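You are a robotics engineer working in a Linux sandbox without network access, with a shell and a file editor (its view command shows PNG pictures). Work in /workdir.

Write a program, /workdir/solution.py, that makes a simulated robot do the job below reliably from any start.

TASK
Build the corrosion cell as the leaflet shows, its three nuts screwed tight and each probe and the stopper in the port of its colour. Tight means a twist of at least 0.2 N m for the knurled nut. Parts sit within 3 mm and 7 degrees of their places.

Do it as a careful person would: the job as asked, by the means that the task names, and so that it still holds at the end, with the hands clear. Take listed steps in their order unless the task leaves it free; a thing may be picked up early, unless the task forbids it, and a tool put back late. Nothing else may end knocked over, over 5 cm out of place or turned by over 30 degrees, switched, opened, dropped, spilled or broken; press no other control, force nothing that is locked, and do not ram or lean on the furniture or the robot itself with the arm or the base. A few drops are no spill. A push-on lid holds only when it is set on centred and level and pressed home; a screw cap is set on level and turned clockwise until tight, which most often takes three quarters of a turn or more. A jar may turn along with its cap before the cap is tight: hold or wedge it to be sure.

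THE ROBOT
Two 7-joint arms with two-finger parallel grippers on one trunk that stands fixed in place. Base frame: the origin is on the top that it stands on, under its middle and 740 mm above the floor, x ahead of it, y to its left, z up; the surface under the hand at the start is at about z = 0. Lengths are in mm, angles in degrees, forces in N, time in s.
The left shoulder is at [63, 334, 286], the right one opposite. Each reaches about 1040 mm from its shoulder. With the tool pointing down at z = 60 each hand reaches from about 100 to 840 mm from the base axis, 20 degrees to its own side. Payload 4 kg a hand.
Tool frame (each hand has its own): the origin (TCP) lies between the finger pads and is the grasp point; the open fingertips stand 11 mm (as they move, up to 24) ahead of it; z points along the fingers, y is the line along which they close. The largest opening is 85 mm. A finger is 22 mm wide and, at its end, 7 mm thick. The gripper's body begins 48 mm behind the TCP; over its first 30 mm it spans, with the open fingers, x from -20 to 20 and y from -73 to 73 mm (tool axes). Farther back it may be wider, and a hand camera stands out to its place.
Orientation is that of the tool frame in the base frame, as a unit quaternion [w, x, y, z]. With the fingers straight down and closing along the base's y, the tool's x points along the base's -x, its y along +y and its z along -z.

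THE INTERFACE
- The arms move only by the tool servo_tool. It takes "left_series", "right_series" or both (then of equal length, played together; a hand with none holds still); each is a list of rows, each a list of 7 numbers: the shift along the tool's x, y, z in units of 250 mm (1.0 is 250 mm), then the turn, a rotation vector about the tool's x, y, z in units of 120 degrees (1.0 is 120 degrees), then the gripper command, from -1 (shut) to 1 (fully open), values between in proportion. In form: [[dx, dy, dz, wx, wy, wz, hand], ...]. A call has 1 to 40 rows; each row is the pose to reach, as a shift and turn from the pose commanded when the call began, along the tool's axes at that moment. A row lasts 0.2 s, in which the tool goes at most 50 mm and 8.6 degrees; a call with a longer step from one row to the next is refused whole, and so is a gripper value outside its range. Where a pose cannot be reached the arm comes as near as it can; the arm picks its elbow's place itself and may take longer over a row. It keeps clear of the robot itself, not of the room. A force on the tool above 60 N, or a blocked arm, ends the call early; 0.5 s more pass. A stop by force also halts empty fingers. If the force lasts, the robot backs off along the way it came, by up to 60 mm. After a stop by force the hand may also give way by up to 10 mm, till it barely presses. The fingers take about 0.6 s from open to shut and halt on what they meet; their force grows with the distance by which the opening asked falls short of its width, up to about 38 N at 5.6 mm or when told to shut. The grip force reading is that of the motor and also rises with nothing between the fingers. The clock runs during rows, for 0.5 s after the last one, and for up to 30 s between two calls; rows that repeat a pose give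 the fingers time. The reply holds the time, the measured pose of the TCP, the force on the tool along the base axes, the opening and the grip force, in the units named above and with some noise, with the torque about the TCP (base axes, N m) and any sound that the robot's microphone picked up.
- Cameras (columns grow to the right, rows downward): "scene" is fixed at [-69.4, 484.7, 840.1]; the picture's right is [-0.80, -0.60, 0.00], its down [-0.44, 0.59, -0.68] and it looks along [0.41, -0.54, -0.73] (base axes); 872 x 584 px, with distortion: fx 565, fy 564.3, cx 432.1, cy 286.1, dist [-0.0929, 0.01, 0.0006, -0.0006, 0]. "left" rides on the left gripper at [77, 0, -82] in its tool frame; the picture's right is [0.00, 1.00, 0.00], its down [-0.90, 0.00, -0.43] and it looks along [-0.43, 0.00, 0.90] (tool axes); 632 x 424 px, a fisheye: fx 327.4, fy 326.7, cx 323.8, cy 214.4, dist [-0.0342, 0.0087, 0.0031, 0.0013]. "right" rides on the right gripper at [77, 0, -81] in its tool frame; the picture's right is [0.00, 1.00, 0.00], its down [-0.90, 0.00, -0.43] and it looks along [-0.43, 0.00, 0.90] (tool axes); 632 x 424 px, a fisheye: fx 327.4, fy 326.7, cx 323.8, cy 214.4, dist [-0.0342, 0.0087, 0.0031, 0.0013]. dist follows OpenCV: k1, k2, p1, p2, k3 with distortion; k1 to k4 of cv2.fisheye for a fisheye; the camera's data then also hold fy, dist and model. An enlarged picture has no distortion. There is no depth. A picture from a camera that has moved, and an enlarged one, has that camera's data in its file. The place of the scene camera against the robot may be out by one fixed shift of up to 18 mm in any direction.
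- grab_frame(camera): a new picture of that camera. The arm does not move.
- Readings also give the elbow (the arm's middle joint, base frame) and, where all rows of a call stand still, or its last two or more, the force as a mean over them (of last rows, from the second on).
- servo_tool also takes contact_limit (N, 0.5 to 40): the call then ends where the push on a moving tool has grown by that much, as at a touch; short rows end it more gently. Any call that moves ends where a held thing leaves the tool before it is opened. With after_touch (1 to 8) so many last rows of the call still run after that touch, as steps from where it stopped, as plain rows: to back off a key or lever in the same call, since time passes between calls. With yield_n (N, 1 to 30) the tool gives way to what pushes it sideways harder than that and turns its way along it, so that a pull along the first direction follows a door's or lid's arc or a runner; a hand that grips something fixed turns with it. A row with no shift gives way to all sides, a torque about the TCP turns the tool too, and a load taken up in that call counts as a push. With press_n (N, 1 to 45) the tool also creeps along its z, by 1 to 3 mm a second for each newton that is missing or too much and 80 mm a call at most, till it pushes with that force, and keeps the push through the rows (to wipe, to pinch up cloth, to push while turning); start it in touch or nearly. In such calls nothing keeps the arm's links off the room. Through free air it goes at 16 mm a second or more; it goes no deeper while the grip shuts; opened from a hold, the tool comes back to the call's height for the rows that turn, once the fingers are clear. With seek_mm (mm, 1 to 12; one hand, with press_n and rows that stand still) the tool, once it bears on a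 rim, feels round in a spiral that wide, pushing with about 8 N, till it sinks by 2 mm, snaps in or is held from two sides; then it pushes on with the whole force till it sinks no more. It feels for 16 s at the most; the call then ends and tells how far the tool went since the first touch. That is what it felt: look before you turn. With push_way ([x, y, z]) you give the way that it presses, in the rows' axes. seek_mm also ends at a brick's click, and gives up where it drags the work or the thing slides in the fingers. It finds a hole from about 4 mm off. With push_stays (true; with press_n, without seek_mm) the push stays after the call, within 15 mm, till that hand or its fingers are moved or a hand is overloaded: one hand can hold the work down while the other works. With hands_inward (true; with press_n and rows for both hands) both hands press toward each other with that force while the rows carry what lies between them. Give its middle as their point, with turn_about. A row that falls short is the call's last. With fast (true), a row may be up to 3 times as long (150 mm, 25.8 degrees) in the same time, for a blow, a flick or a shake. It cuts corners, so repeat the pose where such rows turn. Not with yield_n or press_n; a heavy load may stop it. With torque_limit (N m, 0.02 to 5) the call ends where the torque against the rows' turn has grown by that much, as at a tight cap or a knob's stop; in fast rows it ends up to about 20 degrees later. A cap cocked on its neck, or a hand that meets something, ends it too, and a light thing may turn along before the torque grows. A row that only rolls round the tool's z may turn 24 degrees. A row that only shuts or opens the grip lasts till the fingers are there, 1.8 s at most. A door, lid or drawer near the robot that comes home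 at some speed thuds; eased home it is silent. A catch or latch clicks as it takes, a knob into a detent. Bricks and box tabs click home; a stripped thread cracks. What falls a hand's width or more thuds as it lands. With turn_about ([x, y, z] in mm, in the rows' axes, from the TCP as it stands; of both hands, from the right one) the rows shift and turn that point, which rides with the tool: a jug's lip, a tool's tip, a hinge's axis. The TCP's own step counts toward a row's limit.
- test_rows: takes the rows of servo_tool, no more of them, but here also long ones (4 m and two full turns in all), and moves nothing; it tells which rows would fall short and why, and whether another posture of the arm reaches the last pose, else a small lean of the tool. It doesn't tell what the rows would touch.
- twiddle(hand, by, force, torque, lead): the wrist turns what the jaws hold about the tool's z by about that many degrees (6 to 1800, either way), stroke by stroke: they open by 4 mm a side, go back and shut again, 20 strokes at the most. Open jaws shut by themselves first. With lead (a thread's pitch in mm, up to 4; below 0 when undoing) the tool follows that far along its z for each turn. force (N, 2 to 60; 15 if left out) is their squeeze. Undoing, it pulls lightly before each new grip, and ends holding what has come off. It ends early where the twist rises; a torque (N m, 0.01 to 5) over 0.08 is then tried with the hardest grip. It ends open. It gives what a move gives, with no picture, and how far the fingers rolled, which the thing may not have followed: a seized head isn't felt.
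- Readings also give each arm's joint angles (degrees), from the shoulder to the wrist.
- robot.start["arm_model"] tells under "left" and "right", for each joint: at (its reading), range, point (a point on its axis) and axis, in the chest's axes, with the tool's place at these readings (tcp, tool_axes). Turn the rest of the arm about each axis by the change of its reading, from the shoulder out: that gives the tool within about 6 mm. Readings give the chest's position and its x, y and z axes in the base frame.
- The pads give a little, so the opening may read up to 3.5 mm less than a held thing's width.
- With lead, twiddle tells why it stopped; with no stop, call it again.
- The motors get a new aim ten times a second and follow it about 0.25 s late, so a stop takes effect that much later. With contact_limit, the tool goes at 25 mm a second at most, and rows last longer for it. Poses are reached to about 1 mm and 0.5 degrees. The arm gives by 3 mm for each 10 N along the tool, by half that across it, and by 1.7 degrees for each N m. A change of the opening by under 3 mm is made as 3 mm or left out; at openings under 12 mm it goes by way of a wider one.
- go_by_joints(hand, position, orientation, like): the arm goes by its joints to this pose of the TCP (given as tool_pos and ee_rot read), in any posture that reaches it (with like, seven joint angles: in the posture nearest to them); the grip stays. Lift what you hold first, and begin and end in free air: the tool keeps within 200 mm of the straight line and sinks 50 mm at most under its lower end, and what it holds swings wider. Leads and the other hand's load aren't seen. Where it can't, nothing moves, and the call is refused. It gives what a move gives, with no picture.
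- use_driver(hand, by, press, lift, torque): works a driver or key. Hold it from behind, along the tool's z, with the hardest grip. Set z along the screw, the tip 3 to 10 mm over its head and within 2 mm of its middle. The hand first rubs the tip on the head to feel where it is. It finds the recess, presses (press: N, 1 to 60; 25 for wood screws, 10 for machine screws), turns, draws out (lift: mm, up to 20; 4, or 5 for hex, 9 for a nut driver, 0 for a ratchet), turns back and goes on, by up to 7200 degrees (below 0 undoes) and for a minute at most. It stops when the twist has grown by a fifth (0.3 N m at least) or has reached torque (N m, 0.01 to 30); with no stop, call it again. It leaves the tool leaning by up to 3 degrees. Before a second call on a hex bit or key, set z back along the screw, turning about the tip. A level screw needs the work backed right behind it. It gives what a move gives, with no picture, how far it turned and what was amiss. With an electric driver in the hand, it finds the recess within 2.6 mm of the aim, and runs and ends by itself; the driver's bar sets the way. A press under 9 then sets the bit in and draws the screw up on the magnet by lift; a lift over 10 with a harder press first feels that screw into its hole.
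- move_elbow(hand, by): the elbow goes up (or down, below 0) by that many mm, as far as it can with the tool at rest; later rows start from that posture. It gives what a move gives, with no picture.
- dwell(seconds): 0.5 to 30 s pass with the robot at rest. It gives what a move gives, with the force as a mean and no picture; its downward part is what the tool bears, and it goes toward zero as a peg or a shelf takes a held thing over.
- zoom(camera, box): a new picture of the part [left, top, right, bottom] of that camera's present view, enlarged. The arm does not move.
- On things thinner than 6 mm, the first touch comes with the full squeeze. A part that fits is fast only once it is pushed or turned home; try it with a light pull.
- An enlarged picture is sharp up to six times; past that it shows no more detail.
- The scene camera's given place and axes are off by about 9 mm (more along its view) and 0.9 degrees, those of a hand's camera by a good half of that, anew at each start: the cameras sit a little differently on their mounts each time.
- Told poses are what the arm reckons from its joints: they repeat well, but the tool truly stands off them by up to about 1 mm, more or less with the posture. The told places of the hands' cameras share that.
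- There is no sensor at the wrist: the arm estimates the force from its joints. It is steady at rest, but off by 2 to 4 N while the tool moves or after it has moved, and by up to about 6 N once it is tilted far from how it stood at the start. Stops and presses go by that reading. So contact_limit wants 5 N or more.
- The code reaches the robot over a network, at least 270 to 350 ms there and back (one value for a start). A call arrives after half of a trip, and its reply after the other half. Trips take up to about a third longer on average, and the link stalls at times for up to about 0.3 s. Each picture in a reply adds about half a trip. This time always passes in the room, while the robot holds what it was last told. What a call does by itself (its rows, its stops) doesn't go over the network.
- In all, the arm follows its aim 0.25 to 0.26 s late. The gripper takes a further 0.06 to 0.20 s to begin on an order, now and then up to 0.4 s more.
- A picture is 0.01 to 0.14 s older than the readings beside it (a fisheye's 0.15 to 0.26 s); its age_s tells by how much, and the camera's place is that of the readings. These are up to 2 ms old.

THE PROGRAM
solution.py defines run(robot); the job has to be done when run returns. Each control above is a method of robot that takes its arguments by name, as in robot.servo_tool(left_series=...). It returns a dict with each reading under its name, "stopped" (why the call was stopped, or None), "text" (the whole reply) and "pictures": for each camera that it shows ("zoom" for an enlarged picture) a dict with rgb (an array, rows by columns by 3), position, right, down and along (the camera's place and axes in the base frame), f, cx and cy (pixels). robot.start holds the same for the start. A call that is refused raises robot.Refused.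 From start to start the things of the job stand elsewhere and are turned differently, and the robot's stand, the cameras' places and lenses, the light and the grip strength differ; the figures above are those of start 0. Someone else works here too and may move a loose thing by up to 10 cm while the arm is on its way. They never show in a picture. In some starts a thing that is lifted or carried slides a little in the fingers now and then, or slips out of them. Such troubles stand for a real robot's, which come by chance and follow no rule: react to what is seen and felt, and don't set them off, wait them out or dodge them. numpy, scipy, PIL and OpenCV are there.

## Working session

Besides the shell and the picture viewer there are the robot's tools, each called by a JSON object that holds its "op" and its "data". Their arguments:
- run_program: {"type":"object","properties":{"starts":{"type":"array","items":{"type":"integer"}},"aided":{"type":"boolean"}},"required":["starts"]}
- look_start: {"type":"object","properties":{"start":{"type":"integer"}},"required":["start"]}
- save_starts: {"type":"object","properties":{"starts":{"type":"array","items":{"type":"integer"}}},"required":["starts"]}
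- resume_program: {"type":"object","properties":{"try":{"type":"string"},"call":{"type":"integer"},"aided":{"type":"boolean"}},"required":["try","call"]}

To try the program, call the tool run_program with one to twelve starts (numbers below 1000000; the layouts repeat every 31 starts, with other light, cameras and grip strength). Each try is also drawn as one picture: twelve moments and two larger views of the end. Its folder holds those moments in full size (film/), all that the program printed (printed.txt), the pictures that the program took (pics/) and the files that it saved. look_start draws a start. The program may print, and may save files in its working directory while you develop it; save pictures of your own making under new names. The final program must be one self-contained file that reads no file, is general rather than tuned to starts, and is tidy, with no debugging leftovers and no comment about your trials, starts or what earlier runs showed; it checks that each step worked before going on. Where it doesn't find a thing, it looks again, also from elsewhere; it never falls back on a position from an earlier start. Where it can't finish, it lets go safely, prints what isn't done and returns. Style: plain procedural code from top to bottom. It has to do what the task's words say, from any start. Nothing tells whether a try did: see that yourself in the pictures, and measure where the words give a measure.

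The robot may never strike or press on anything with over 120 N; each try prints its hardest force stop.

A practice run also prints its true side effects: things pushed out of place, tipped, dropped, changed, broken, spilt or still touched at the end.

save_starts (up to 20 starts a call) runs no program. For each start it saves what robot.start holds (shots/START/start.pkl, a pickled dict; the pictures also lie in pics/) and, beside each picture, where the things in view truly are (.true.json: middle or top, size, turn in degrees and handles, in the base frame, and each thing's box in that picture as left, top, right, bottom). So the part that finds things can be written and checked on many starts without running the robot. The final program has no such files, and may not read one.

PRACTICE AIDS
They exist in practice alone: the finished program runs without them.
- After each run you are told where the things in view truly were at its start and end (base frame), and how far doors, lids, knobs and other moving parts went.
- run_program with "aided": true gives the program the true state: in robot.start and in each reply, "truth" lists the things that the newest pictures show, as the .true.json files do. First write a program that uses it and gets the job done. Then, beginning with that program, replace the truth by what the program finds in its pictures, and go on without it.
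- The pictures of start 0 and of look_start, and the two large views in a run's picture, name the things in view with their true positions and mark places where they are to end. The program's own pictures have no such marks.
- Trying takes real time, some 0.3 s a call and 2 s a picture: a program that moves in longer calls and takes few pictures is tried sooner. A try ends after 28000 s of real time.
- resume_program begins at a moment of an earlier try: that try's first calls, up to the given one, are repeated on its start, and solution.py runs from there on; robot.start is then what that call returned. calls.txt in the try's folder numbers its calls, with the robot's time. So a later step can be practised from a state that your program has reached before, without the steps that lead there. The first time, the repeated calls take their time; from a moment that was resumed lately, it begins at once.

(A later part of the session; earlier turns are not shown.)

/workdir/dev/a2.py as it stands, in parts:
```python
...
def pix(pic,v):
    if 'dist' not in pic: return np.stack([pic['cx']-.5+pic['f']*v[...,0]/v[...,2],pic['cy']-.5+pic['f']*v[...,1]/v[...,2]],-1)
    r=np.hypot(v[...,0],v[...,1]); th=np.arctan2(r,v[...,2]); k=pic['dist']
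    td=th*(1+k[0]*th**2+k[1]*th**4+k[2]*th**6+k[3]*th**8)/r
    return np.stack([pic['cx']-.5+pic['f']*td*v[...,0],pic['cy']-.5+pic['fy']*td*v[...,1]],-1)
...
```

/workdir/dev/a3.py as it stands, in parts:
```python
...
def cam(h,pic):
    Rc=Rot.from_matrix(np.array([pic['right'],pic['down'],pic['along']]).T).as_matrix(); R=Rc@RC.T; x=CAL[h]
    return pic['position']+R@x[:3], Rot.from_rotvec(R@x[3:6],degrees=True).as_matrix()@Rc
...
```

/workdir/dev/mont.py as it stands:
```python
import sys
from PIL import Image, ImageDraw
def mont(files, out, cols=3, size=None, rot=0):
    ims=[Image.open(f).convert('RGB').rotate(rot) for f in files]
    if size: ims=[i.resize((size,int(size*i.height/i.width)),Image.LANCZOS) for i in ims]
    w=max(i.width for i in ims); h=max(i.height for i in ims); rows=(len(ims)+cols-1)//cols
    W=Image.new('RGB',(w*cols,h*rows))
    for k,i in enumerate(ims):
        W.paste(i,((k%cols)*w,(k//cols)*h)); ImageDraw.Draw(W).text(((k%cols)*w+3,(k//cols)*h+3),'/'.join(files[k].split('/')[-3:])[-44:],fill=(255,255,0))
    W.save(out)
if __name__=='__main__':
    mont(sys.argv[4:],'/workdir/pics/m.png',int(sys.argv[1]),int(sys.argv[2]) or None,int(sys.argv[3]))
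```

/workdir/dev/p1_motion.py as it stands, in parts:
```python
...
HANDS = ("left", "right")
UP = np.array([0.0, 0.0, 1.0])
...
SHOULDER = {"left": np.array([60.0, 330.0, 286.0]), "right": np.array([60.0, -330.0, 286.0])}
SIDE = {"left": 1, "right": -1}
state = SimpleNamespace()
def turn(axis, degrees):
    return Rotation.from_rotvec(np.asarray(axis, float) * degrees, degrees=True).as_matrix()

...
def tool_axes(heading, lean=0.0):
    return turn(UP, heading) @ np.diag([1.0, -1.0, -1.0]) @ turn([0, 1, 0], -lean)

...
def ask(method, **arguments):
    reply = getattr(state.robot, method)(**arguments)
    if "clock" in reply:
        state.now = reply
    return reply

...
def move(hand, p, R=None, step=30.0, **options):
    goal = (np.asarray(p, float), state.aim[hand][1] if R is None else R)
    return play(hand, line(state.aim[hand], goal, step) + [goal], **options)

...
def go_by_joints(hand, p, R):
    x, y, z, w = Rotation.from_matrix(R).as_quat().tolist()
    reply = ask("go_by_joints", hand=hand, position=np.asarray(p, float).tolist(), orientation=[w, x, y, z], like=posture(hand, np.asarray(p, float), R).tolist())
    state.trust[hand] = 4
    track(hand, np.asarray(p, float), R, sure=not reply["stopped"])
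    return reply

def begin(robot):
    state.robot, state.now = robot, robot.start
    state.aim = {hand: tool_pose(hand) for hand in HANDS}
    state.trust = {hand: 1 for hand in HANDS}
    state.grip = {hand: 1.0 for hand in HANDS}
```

View /workdir/pics/m.png

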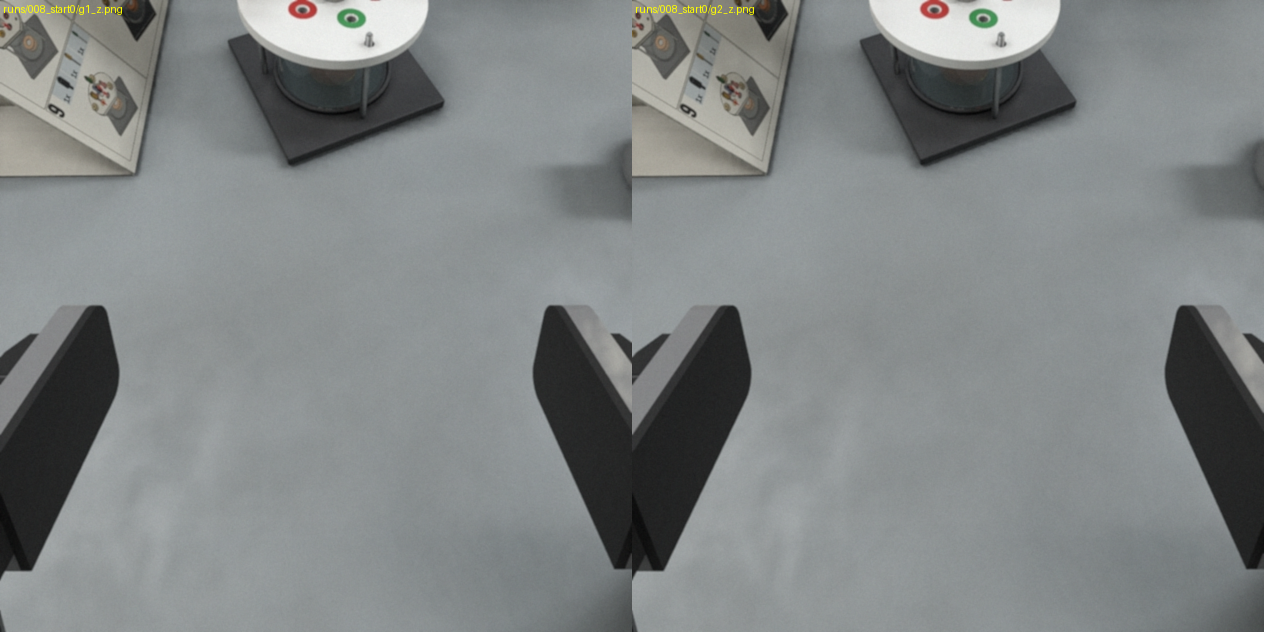

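```bash
cd /workdir
cat > dev/exp5.py <<'EOF'
import time, pickle
def polar(hand, az, r, z):
    a = math.radians(az * SIDE[hand])
    return SHOULDER[hand] * [1, 1, 0] + [r * math.cos(a), r * math.sin(a), z], tool_axes(az * SIDE[hand])
def run(robot):
    begin(robot); t0 = time.time(); out = []
    for h in HANDS:
        out.append((h, robot.start['pictures'][h], {k: v for k, v in state.now.items() if k not in ('pictures',)}))
    for h in HANDS:
        p, R = state.aim[h]; move(h, [p[0], p[1], 420], step=45)
    for h in HANDS:
        go_by_joints(h, *polar(h, 55, 380, 420))
    sc = ask('grab_frame', camera='scene')['pictures']['scene']
    for h in HANDS:
        for az in (55, 0, -50):
            go_by_joints(h, *polar(h, az, 380, 420))
            out.append((h, ask('grab_frame', camera=h)['pictures'][h], {k: v for k, v in state.now.items() if k != 'pictures'}))
        go_by_joints(h, *polar(h, 30, 350, 420))
    pickle.dump((out, sc), open('survey.pkl', 'wb'))
    print('time', time.time() - t0, t0 % 10000)
    if abs(robot.start['left_tool_pos'][0] - 460.3) < 1:
        go_by_joints('left', [330, 250, 330], turn(UP, -90) @ np.diag([-1., 1, -1]) @ turn([0, 1, 0], -55))
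        for k, hd in enumerate((0, 90)):
            go_by_joints('right', [330, -170, 170], tool_axes(hd))
            z = ask('zoom', camera='left', box=[186, 112, 466, 392])['pictures']['zoom']
            pickle.dump((z, state.now['right_tool_pos']), open('g%d.pkl' % k, 'wb'))
EOF
cat dev/p1_motion.py dev/exp5.py > solution.py
```

```text
(no output)
```

{"op": "run_program", "data": {"starts": [0,1,3,6]}}

```text
start 0: the program ran to its end; ended at 60 s after 24 calls; force stops 0; side effects: none; picture: runs/009_start0/film.png
truly, at the start (base frame, mm): cell base middle [326.0, -121.0, 61.0], turned 25.0 degrees; polished sample disc middle [212.0, 123.0, 7.0], turned 100.0 degrees; masking cap middle [154.0, -48.0, 6.0], turned -12.0 degrees; cell tube middle [312.0, 328.0, 40.0], turned 136.0 degrees; cell lid middle [358.0, 111.0, 15.0], turned -6.0 degrees; graphite electrode middle [408.0, -304.0, 84.0], turned -168.0 degrees; graphite electrode middle [378.0, -413.0, 84.0], turned -168.0 degrees; gas tube middle [368.0, -364.0, 82.0], turned -168.0 degrees; temperature probe middle [429.0, -402.0, 88.0], turned -168.0 degrees; port stopper middle [357.0, -315.0, 105.0], turned -168.0 degrees; reference electrode middle [419.0, -353.0, 72.0], turned -168.0 degrees; knurled nut middle [115.0, -154.0, 8.0], turned -13.0 degrees; knurled nut middle [254.0, -298.0, 8.0], turned 35.0 degrees; knurled nut middle [145.0, -401.0, 8.0], turned 45.0 degrees; electrode holder middle [393.0, -359.0, 50.0], turned -78.0 degrees; leaflet middle [609.0, -209.0, 133.0], turned -89.0 degrees
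truly, at the end (base frame, mm): cell base middle [326.0, -121.0, 61.0], turned 25.0 degrees; polished sample disc middle [212.0, 123.0, 7.0], turned 100.0 degrees; masking cap middle [154.0, -48.0, 6.0], turned -12.0 degrees; cell tube middle [312.0, 328.0, 40.0], turned 136.0 degrees; cell lid middle [358.0, 111.0, 15.0], turned -6.0 degrees; graphite electrode middle [408.0, -304.0, 84.0], turned -168.0 degrees; graphite electrode middle [378.0, -413.0, 84.0], turned -168.0 degrees; gas tube middle [368.0, -364.0, 82.0], turned -168.0 degrees; temperature probe middle [429.0, -402.0, 88.0], turned -168.0 degrees; port stopper middle [357.0, -315.0, 105.0], turned -168.0 degrees; reference electrode middle [419.0, -353.0, 72.0], turned -168.0 degrees; knurled nut middle [115.0, -154.0, 8.0], turned -13.0 degrees; knurled nut middle [254.0, -298.0, 8.0], turned 35.0 degrees; knurled nut middle [145.0, -401.0, 8.0], turned 45.0 degrees; electrode holder middle [393.0, -359.0, 50.0], turned -78.0 degrees; leaflet middle [609.0, -209.0, 133.0], turned -89.0 degrees
time 39.693692684173584 4663.929718255997

start 1: the program ran to its end; ended at 49 s after 19 calls; force stops 0; side effects: none; picture: runs/009_start1/film.png
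truly, at the start (base frame, mm): cell base middle [324.0, 163.0, 61.0], turned -23.0 degrees; polished sample disc middle [254.0, 546.0, 7.0], turned -86.0 degrees; masking cap middle [108.0, 520.0, 6.0], turned 48.0 degrees; cell tube middle [224.0, 366.0, 40.0], turned -55.0 degrees; cell lid middle [454.0, 487.0, 15.0], turned -54.0 degrees; graphite electrode middle [311.0, -36.0, 84.0], turned -149.0 degrees; graphite electrode middle [318.0, -148.0, 84.0], turned -149.0 degrees; gas tube middle [293.0, -105.0, 82.0], turned -149.0 degrees; temperature probe middle [363.0, -121.0, 88.0], turned -149.0 degrees; port stopper middle [267.0, -63.0, 105.0], turned -149.0 degrees; reference electrode middle [337.0, -78.0, 72.0], turned -149.0 degrees; knurled nut middle [168.0, 222.0, 8.0], turned 26.0 degrees; knurled nut middle [466.0, 66.0, 8.0], turned -97.0 degrees; knurled nut middle [115.0, 2.0, 8.0], turned 29.0 degrees; electrode holder middle [315.0, -92.0, 50.0], turned -59.0 degrees; leaflet middle [604.0, 85.0, 133.0], turned -90.0 degrees
truly, at the end (base frame, mm): cell base middle [324.0, 163.0, 61.0], turned -23.0 degrees; polished sample disc middle [254.0, 546.0, 7.0], turned -86.0 degrees; masking cap middle [108.0, 520.0, 6.0], turned 48.0 degrees; cell tube middle [224.0, 366.0, 40.0], turned -55.0 degrees; cell lid middle [454.0, 487.0, 15.0], turned -54.0 degrees; graphite electrode middle [311.0, -36.0, 84.0], turned -149.0 degrees; graphite electrode middle [318.0, -148.0, 84.0], turned -149.0 degrees; gas tube middle [293.0, -105.0, 82.0], turned -149.0 degrees; temperature probe middle [363.0, -121.0, 88.0], turned -149.0 degrees; port stopper middle [267.0, -63.0, 105.0], turned -149.0 degrees; reference electrode middle [337.0, -78.0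, 72.0], turned -149.0 degrees; knurled nut middle [168.0, 222.0, 8.0], turned 26.0 degrees; knurled nut middle [466.0, 66.0, 8.0], turned -97.0 degrees; knurled nut middle [115.0, 2.0, 8.0], turned 29.0 degrees; steel coupon middle [370.0, -564.0, 116.0], turned -91.0 degrees; steel coupon middle [309.0, -565.0, 116.0], turned -89.0 degrees
time 42.04868531227112 4662.965230703354

start 3: the program ran to its end; ended at 46 s after 19 calls; force stops 0; side effects: none; picture: runs/009_start3/film.png
truly, at the start (base frame, mm): cell base middle [295.0, -236.0, 61.0], turned -72.0 degrees; polished sample disc middle [261.0, 158.0, 7.0], turned 77.0 degrees; masking cap middle [358.0, 117.0, 6.0], turned 12.0 degrees; cell tube middle [152.0, -1.0, 40.0], turned -7.0 degrees; cell lid middle [536.0, 61.0, 15.0], turned -54.0 degrees; graphite electrode middle [303.0, -404.0, 84.0], turned -170.0 degrees; graphite electrode middle [270.0, -512.0, 84.0], turned -170.0 degrees; gas tube middle [261.0, -463.0, 82.0], turned -170.0 degrees; temperature probe middle [321.0, -503.0, 88.0], turned -170.0 degrees; port stopper middle [252.0, -413.0, 105.0], turned -170.0 degrees; reference electrode middle [312.0, -453.0, 72.0], turned -170.0 degrees; knurled nut middle [98.0, -463.0, 8.0], turned 102.0 degrees; knurled nut middle [440.0, -338.0, 8.0], turned 79.0 degrees; knurled nut middle [93.0, -220.0, 8.0], turned -69.0 degrees; electrode holder middle [286.0, -458.0, 50.0], turned -80.0 degrees; leaflet middle [601.0, -324.0, 133.0], turned -90.0 degrees
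truly, at the end (base frame, mm): cell base middle [295.0, -236.0, 61.0], turned -72.0 degrees; polished sample disc middle [261.0, 158.0, 7.0], turned 77.0 degrees; masking cap middle [358.0, 117.0, 6.0], turned 12.0 degrees; cell tube middle [152.0, -1.0, 40.0], turned -7.0 degrees; cell lid middle [536.0, 61.0, 15.0], turned -54.0 degrees; graphite electrode middle [303.0, -404.0, 84.0], turned -170.0 degrees; graphite electrode middle [270.0, -512.0, 84.0], turned -170.0 degrees; gas tube middle [261.0, -463.0, 82.0], turned -170.0 degrees; temperature probe middle [321.0, -503.0, 88.0], turned -170.0 degrees; port stopper middle [252.0, -413.0, 105.0], turned -170.0 degrees; reference electrode middle [312.0, -453.0, 72.0], turned -170.0 degrees; knurled nut middle [98.0, -463.0, 8.0], turned 102.0 degrees; knurled nut middle [440.0, -338.0, 8.0], turned 79.0 degrees; knurled nut middle [93.0, -220.0, 8.0], turned -69.0 degrees; electrode holder middle [286.0, -458.0, 50.0], turned -80.0 degrees; leaflet middle [601.0, -324.0, 133.0], turned -90.0 degrees
time 41.24357461929321 4663.950614690781

start 6: the program ran to its end; ended at 48 s after 19 calls; force stops 0; side effects: none; picture: runs/009_start6/film.png
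truly, at the start (base frame, mm): cell base middle [249.0, 68.0, 61.0], turned 154.0 degrees; polished sample disc middle [451.0, 182.0, 7.0], turned 43.0 degrees; masking cap middle [56.0, 430.0, 6.0], turned 38.0 degrees; cell tube middle [291.0, 423.0, 40.0], turned -87.0 degrees; cell lid middle [490.0, 373.0, 15.0], turned 108.0 degrees; graphite electrode middle [348.0, -130.0, 84.0], turned 161.0 degrees; graphite electrode middle [266.0, -208.0, 84.0], turned 161.0 degrees; gas tube middle [283.0, -161.0, 82.0], turned 161.0 degrees; temperature probe middle [315.0, -225.0, 88.0], turned 161.0 degrees; port stopper middle [299.0, -113.0, 105.0], turned 161.0 degrees; reference electrode middle [332.0, -178.0, 72.0], turned 161.0 degrees; knurled nut middle [467.0, -127.0, 8.0], turned -136.0 degrees; knurled nut middle [422.0, 64.0, 8.0], turned -132.0 degrees; knurled nut middle [181.0, -164.0, 8.0], turned 111.0 degrees; electrode holder middle [307.0, -169.0, 50.0], turned -109.0 degrees; leaflet middle [604.0, -15.0, 133.0], turned -90.0 degrees
truly, at the end (base frame, mm): cell base middle [249.0, 68.0, 61.0], turned 154.0 degrees; polished sample disc middle [451.0, 182.0, 7.0], turned 43.0 degrees; masking cap middle [56.0, 430.0, 6.0], turned 38.0 degrees; cell tube middle [291.0, 423.0, 40.0], turned -87.0 degrees; cell lid middle [490.0, 373.0, 15.0], turned 108.0 degrees; graphite electrode middle [348.0, -130.0, 84.0], turned 161.0 degrees; graphite electrode middle [266.0, -208.0, 84.0], turned 161.0 degrees; gas tube middle [283.0, -161.0, 82.0], turned 161.0 degrees; temperature probe middle [315.0, -225.0, 88.0], turned 161.0 degrees; port stopper middle [299.0, -113.0, 105.0], turned 161.0 degrees; reference electrode middle [332.0, -178.0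, 72.0], turned 161.0 degrees; knurled nut middle [467.0, -127.0, 8.0], turned -136.0 degrees; knurled nut middle [422.0, 64.0, 8.0], turned -132.0 degrees; knurled nut middle [181.0, -164.0, 8.0], turned 111.0 degrees; steel coupon middle [370.0, -664.0, 116.0], turned -91.0 degrees; steel coupon middle [309.0, -665.0, 116.0], turned -89.0 degrees
time 41.00667405128479 4663.628561258316
```

```bash
cd /workdir; tail -n3 runs/009*/printed.txt runs/01[0-2]*/printed.txt; python3 dev/mont.py 3 0 0 $(ls runs/012_start6/pics/0[0-9][0-9]_{left,right}.png | grep -v 000_)
```

```text
==> runs/009_start0/printed.txt <==
time 39.693692684173584 4663.929718255997

==> runs/009_start1/printed.txt <==
time 42.04868531227112 4662.965230703354

==> runs/009_start3/printed.txt <==
time 41.24357461929321 4663.950614690781

==> runs/009_start6/printed.txt <==
time 41.00667405128479 4663.628561258316tail: cannot open 'runs/01[0-2]*/printed.txt' for reading: No such file or directory
ls: cannot access 'runs/012_start6/pics/0[0-9][0-9]_left.png': No such file or directory
ls: cannot access 'runs/012_start6/pics/0[0-9][0-9]_right.png': No such file or directory
Traceback (most recent call last):
  File "/workdir/dev/mont.py", line 12, in <module>
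    mont(sys.argv[4:],'/workdir/pics/m.png',int(sys.argv[1]),int(sys.argv[2]) or None,int(sys.argv[3]))
    ~~~~^^^^^^^^^^^^^^^^^^^^^^^^^^^^^^^^^^^^^^^^^^^^^^^^^^^^^^^^^^^^^^^^^^^^^^^^^^^^^^^^^^^^^^^^^^^^^^^
  File "/workdir/dev/mont.py", line 6, in mont
    w=max(i.width for i in ims); h=max(i.height for i in ims); rows=(len(ims)+cols-1)//cols
ValueError: max() iterable argument is empty
```

View /workdir/pics/m.png

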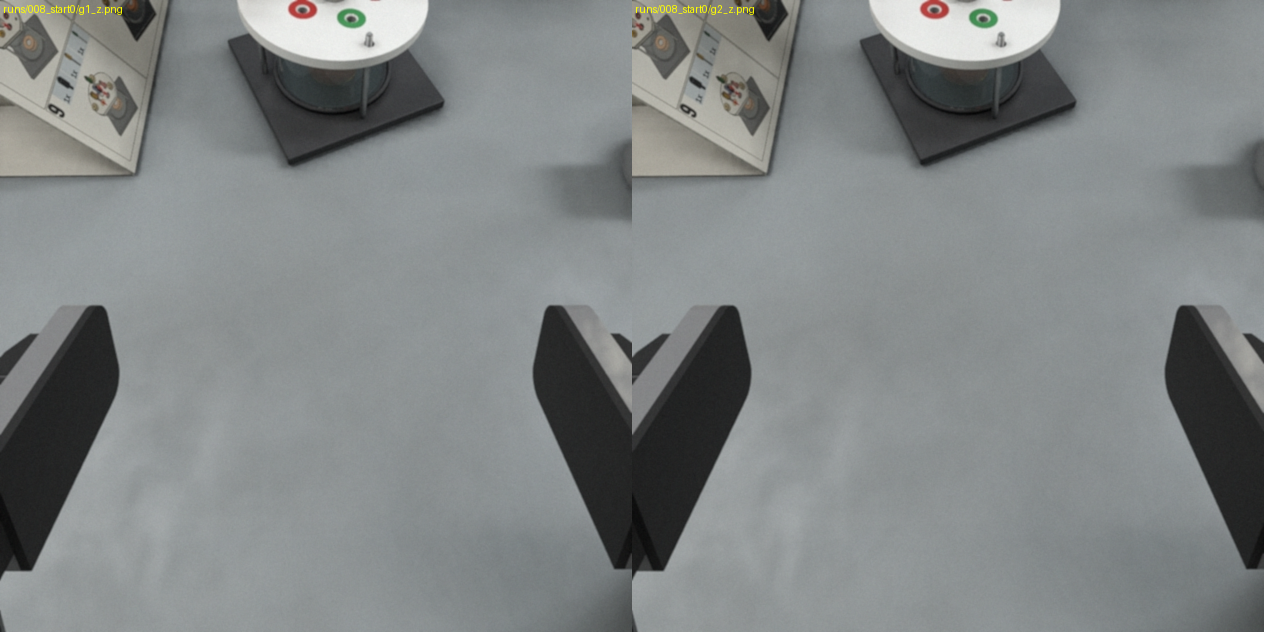

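```bash
cd /workdir; python3 dev/mont.py 3 560 0 $(ls runs/009_start6/pics/0[0-9][0-9]_{left,right}.png | grep -v 000_); cp pics/m.png pics/m1.png; cat > dev/a4.py <<'EOF'
exec(open('dev/a3.py').read().split("if __name__")[0])
ims=[]
for k in (0,1):
    z,p=pickle.load(open(f'runs/009_start0/g{k}.pkl','rb')); C,Rc=cam('left',z)
    g=np.arange(-130,130,.5); gz=np.arange(250,-40,-.5); X,Z=np.meshgrid(g,gz)
    P=np.array(p)+np.stack([X,0*X,Z],-1); uv=pix(z,(P-C)@Rc).astype(np.float32)
    im=cv2.remap(z['rgb'],uv[...,0],uv[...,1],cv2.INTER_CUBIC); im=(255*(im/255)**.6).astype(np.uint8)
    for q in range(-120,121,20): im[::4,int((q+130)*2)]=(255,0,255) if q else (0,255,0)
    for q in range(-20,241,20): im[int((250-q)*2),::4]=(255,0,255) if q%100 else (0,255,0)
    ims.append(im); print(C-p)
cv2.imwrite('pics/m.png',np.hstack(ims)[...,::-1])
EOF
python3 dev/a4.py
```

```text
[  1.098 521.649 144.062]
[  0.998 521.849 143.662]
```

View /workdir/pics/m1.png

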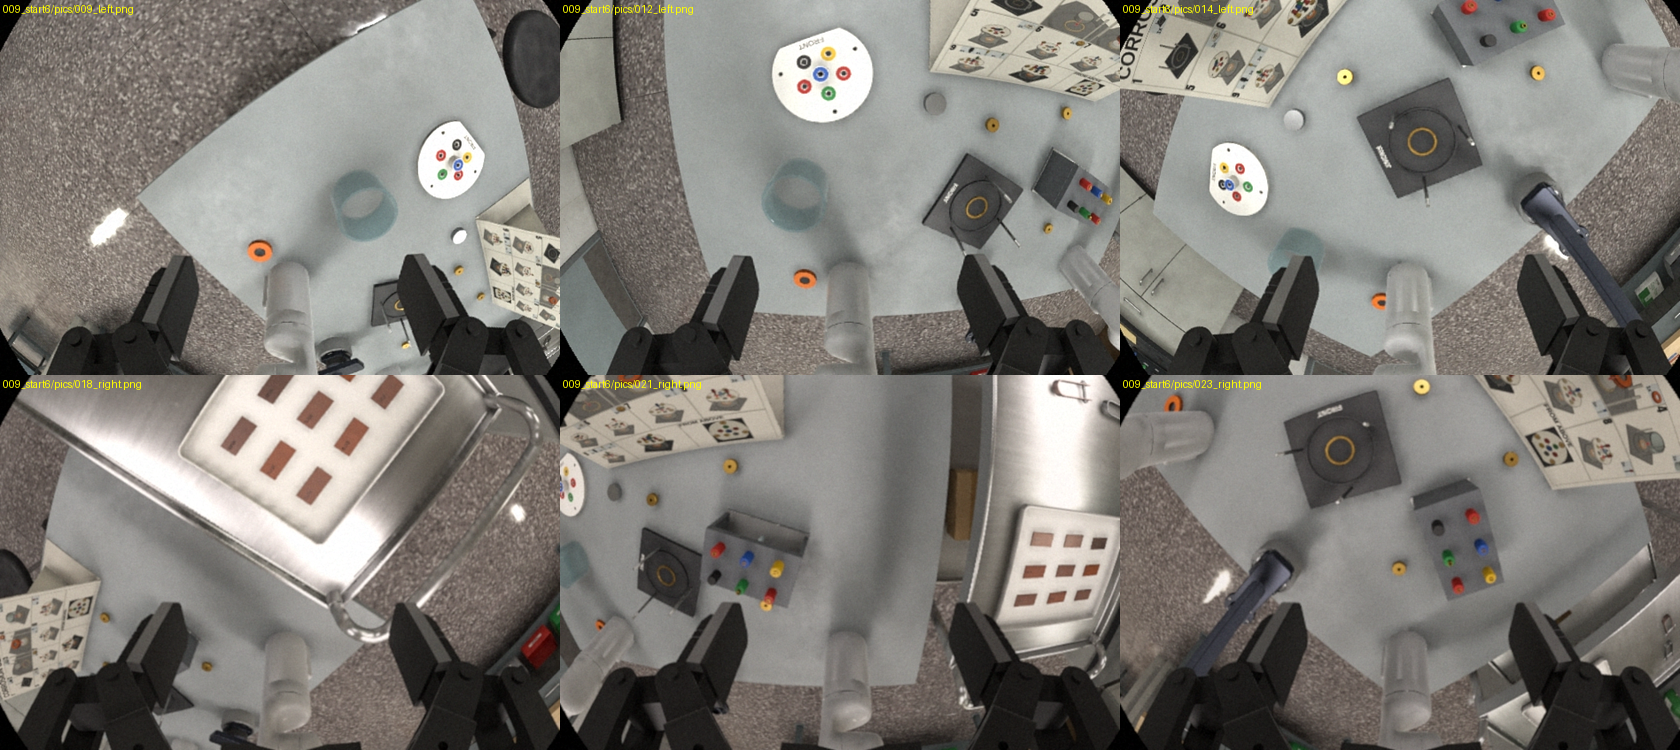

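View /workdir/pics/m.png

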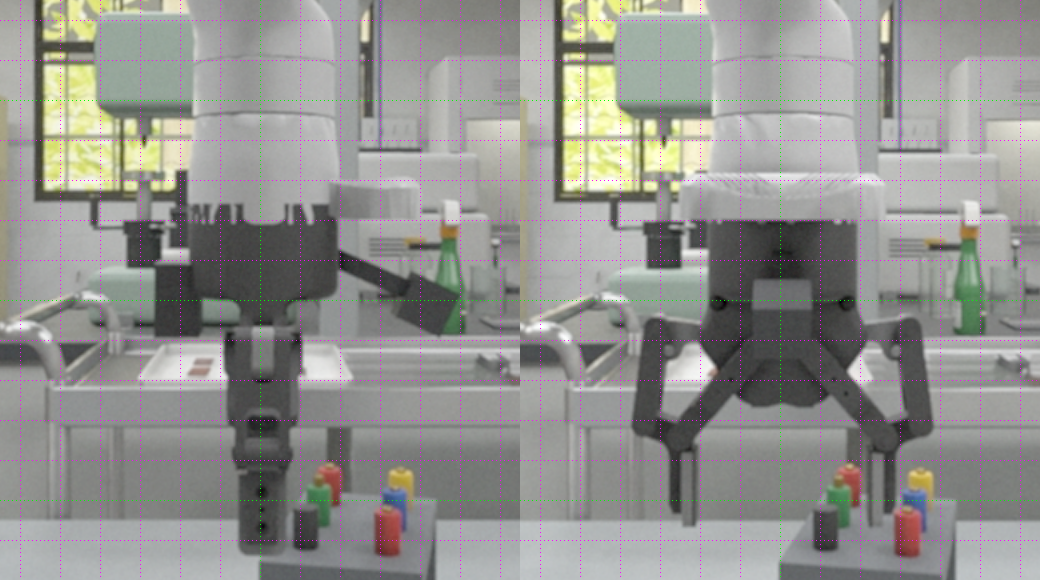

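```bash
cd /workdir; ls dev; cat dev/p1_motion.py
```

```text
a1.py
a2.py
a3.py
a4.py
base.py
chk.py
exp1.py
exp2.py
exp3.py
exp4.py
exp5.py
expc.py
mont.py
p1_motion.py
import math
from types import SimpleNamespace

import cv2
import numpy as np
from scipy import ndimage
from scipy.optimize import least_squares
from scipy.spatial.transform import Rotation

HANDS = ("left", "right")
UP = np.array([0.0, 0.0, 1.0])
UPPER_ARM, FOREARM, WRIST_TO_TCP = 420.8, 314.3, 309.4
SHOULDER = {"left": np.array([60.0, 330.0, 286.0]), "right": np.array([60.0, -330.0, 286.0])}
SIDE = {"left": 1, "right": -1}
state = SimpleNamespace()

def turn(axis, degrees):
    return Rotation.from_rotvec(np.asarray(axis, float) * degrees, degrees=True).as_matrix()

def rotvec(R):
    return Rotation.from_matrix(R).as_rotvec(degrees=True)

def wrap(degrees):
    return (degrees + 180.0) % 360.0 - 180.0

def bearing(v):
    return math.degrees(math.atan2(v[1], v[0]))

def tool_axes(heading, lean=0.0):
    return turn(UP, heading) @ np.diag([1.0, -1.0, -1.0]) @ turn([0, 1, 0], -lean)

def fingertip(width):
    return 11.0 - 44.0 + math.sqrt(57.5 ** 2 - (width / 2 - 5.5) ** 2)

def posture(hand, p, R):
    w = p - WRIST_TO_TCP * R[:, 2] - SHOULDER[hand]
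    d, az = np.linalg.norm(w), bearing(w)
    a, b = UPPER_ARM, FOREARM
    elbow = math.degrees(math.acos(np.clip((d * d - a * a - b * b) / (2 * a * b), -1, 1)))
    pitch = math.degrees(math.acos(w[2] / d) - math.acos(np.clip((a * a + d * d - b * b) / (2 * a * d), -1, 1)))
    M = (turn(UP, az) @ turn([0, 1, 0], pitch + elbow)).T @ R @ turn(UP, 180)
    roll, bend, spin = Rotation.from_matrix(M).as_euler("ZYZ", degrees=True)
    s = SIDE[hand]
    return np.array([-s * az, pitch, 0.0, elbow, s * roll, bend, s * spin])

def ask(method, **arguments):
    reply = getattr(state.robot, method)(**arguments)
    if "clock" in reply:
        state.now = reply
    return reply

def tool_pose(hand):
    w, x, y, z = state.now[hand + "_ee_rot"]
    return np.array(state.now[hand + "_tool_pos"], float), Rotation.from_quat([x, y, z, w]).as_matrix()

def track(hand, p, R, sure):
    measured_p, measured_R = tool_pose(hand)
    slip, twist = measured_p - p, rotvec(measured_R @ R.T)
    if not sure or np.linalg.norm(slip) > 1.5 or np.linalg.norm(twist) > 0.8:
        state.aim[hand], state.trust[hand] = (measured_p, measured_R), 1
        return
    n = state.trust[hand] = min(state.trust[hand] + 1, 4)
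    state.aim[hand] = (p + slip / n, turn(twist, 1 / n) @ R)

def play(hand, poses, **options):
    for first in range(0, len(poses), 40):
        p0, R0 = state.aim[hand]
        chunk = poses[first:first + 40]
        rows = [[*(R0.T @ (p - p0) / 250), *(rotvec(R0.T @ R) / 120), state.grip[hand]] for p, R in chunk]
        reply = ask("servo_tool", **{hand + "_series": np.array(rows).tolist()}, **options)
        track(hand, *chunk[-1], sure=not reply["stopped"] and "press_n" not in options)
        if reply["stopped"]:
            break
    return reply

def line(start, goal, step):
    (p0, R0), (p1, R1) = start, goal
    w = rotvec(R1 @ R0.T)
    n = max(1, math.ceil(np.linalg.norm(p1 - p0) / step), math.ceil(np.linalg.norm(w) / 7))
    return [(p0 + (p1 - p0) * k / n, turn(w, k / n) @ R0) for k in range(1, n + 1)]

def move(hand, p, R=None, step=30.0, **options):
    goal = (np.asarray(p, float), state.aim[hand][1] if R is None else R)
    return play(hand, line(state.aim[hand], goal, step) + [goal], **options)

def set_opening(hand, width):
    state.grip[hand] = float(np.clip(width / 42.5 - 1, -1, 1))
    return play(hand, [state.aim[hand]] * 2)

def go_by_joints(hand, p, R):
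    x, y, z, w = Rotation.from_matrix(R).as_quat().tolist()
    reply = ask("go_by_joints", hand=hand, position=np.asarray(p, float).tolist(), orientation=[w, x, y, z], like=posture(hand, np.asarray(p, float), R).tolist())
    state.trust[hand] = 4
    track(hand, np.asarray(p, float), R, sure=not reply["stopped"])
    return reply

def begin(robot):
    state.robot, state.now = robot, robot.start
    state.aim = {hand: tool_pose(hand) for hand in HANDS}
    state.trust = {hand: 1 for hand in HANDS}
    state.grip = {hand: 1.0 for hand in HANDS}
```

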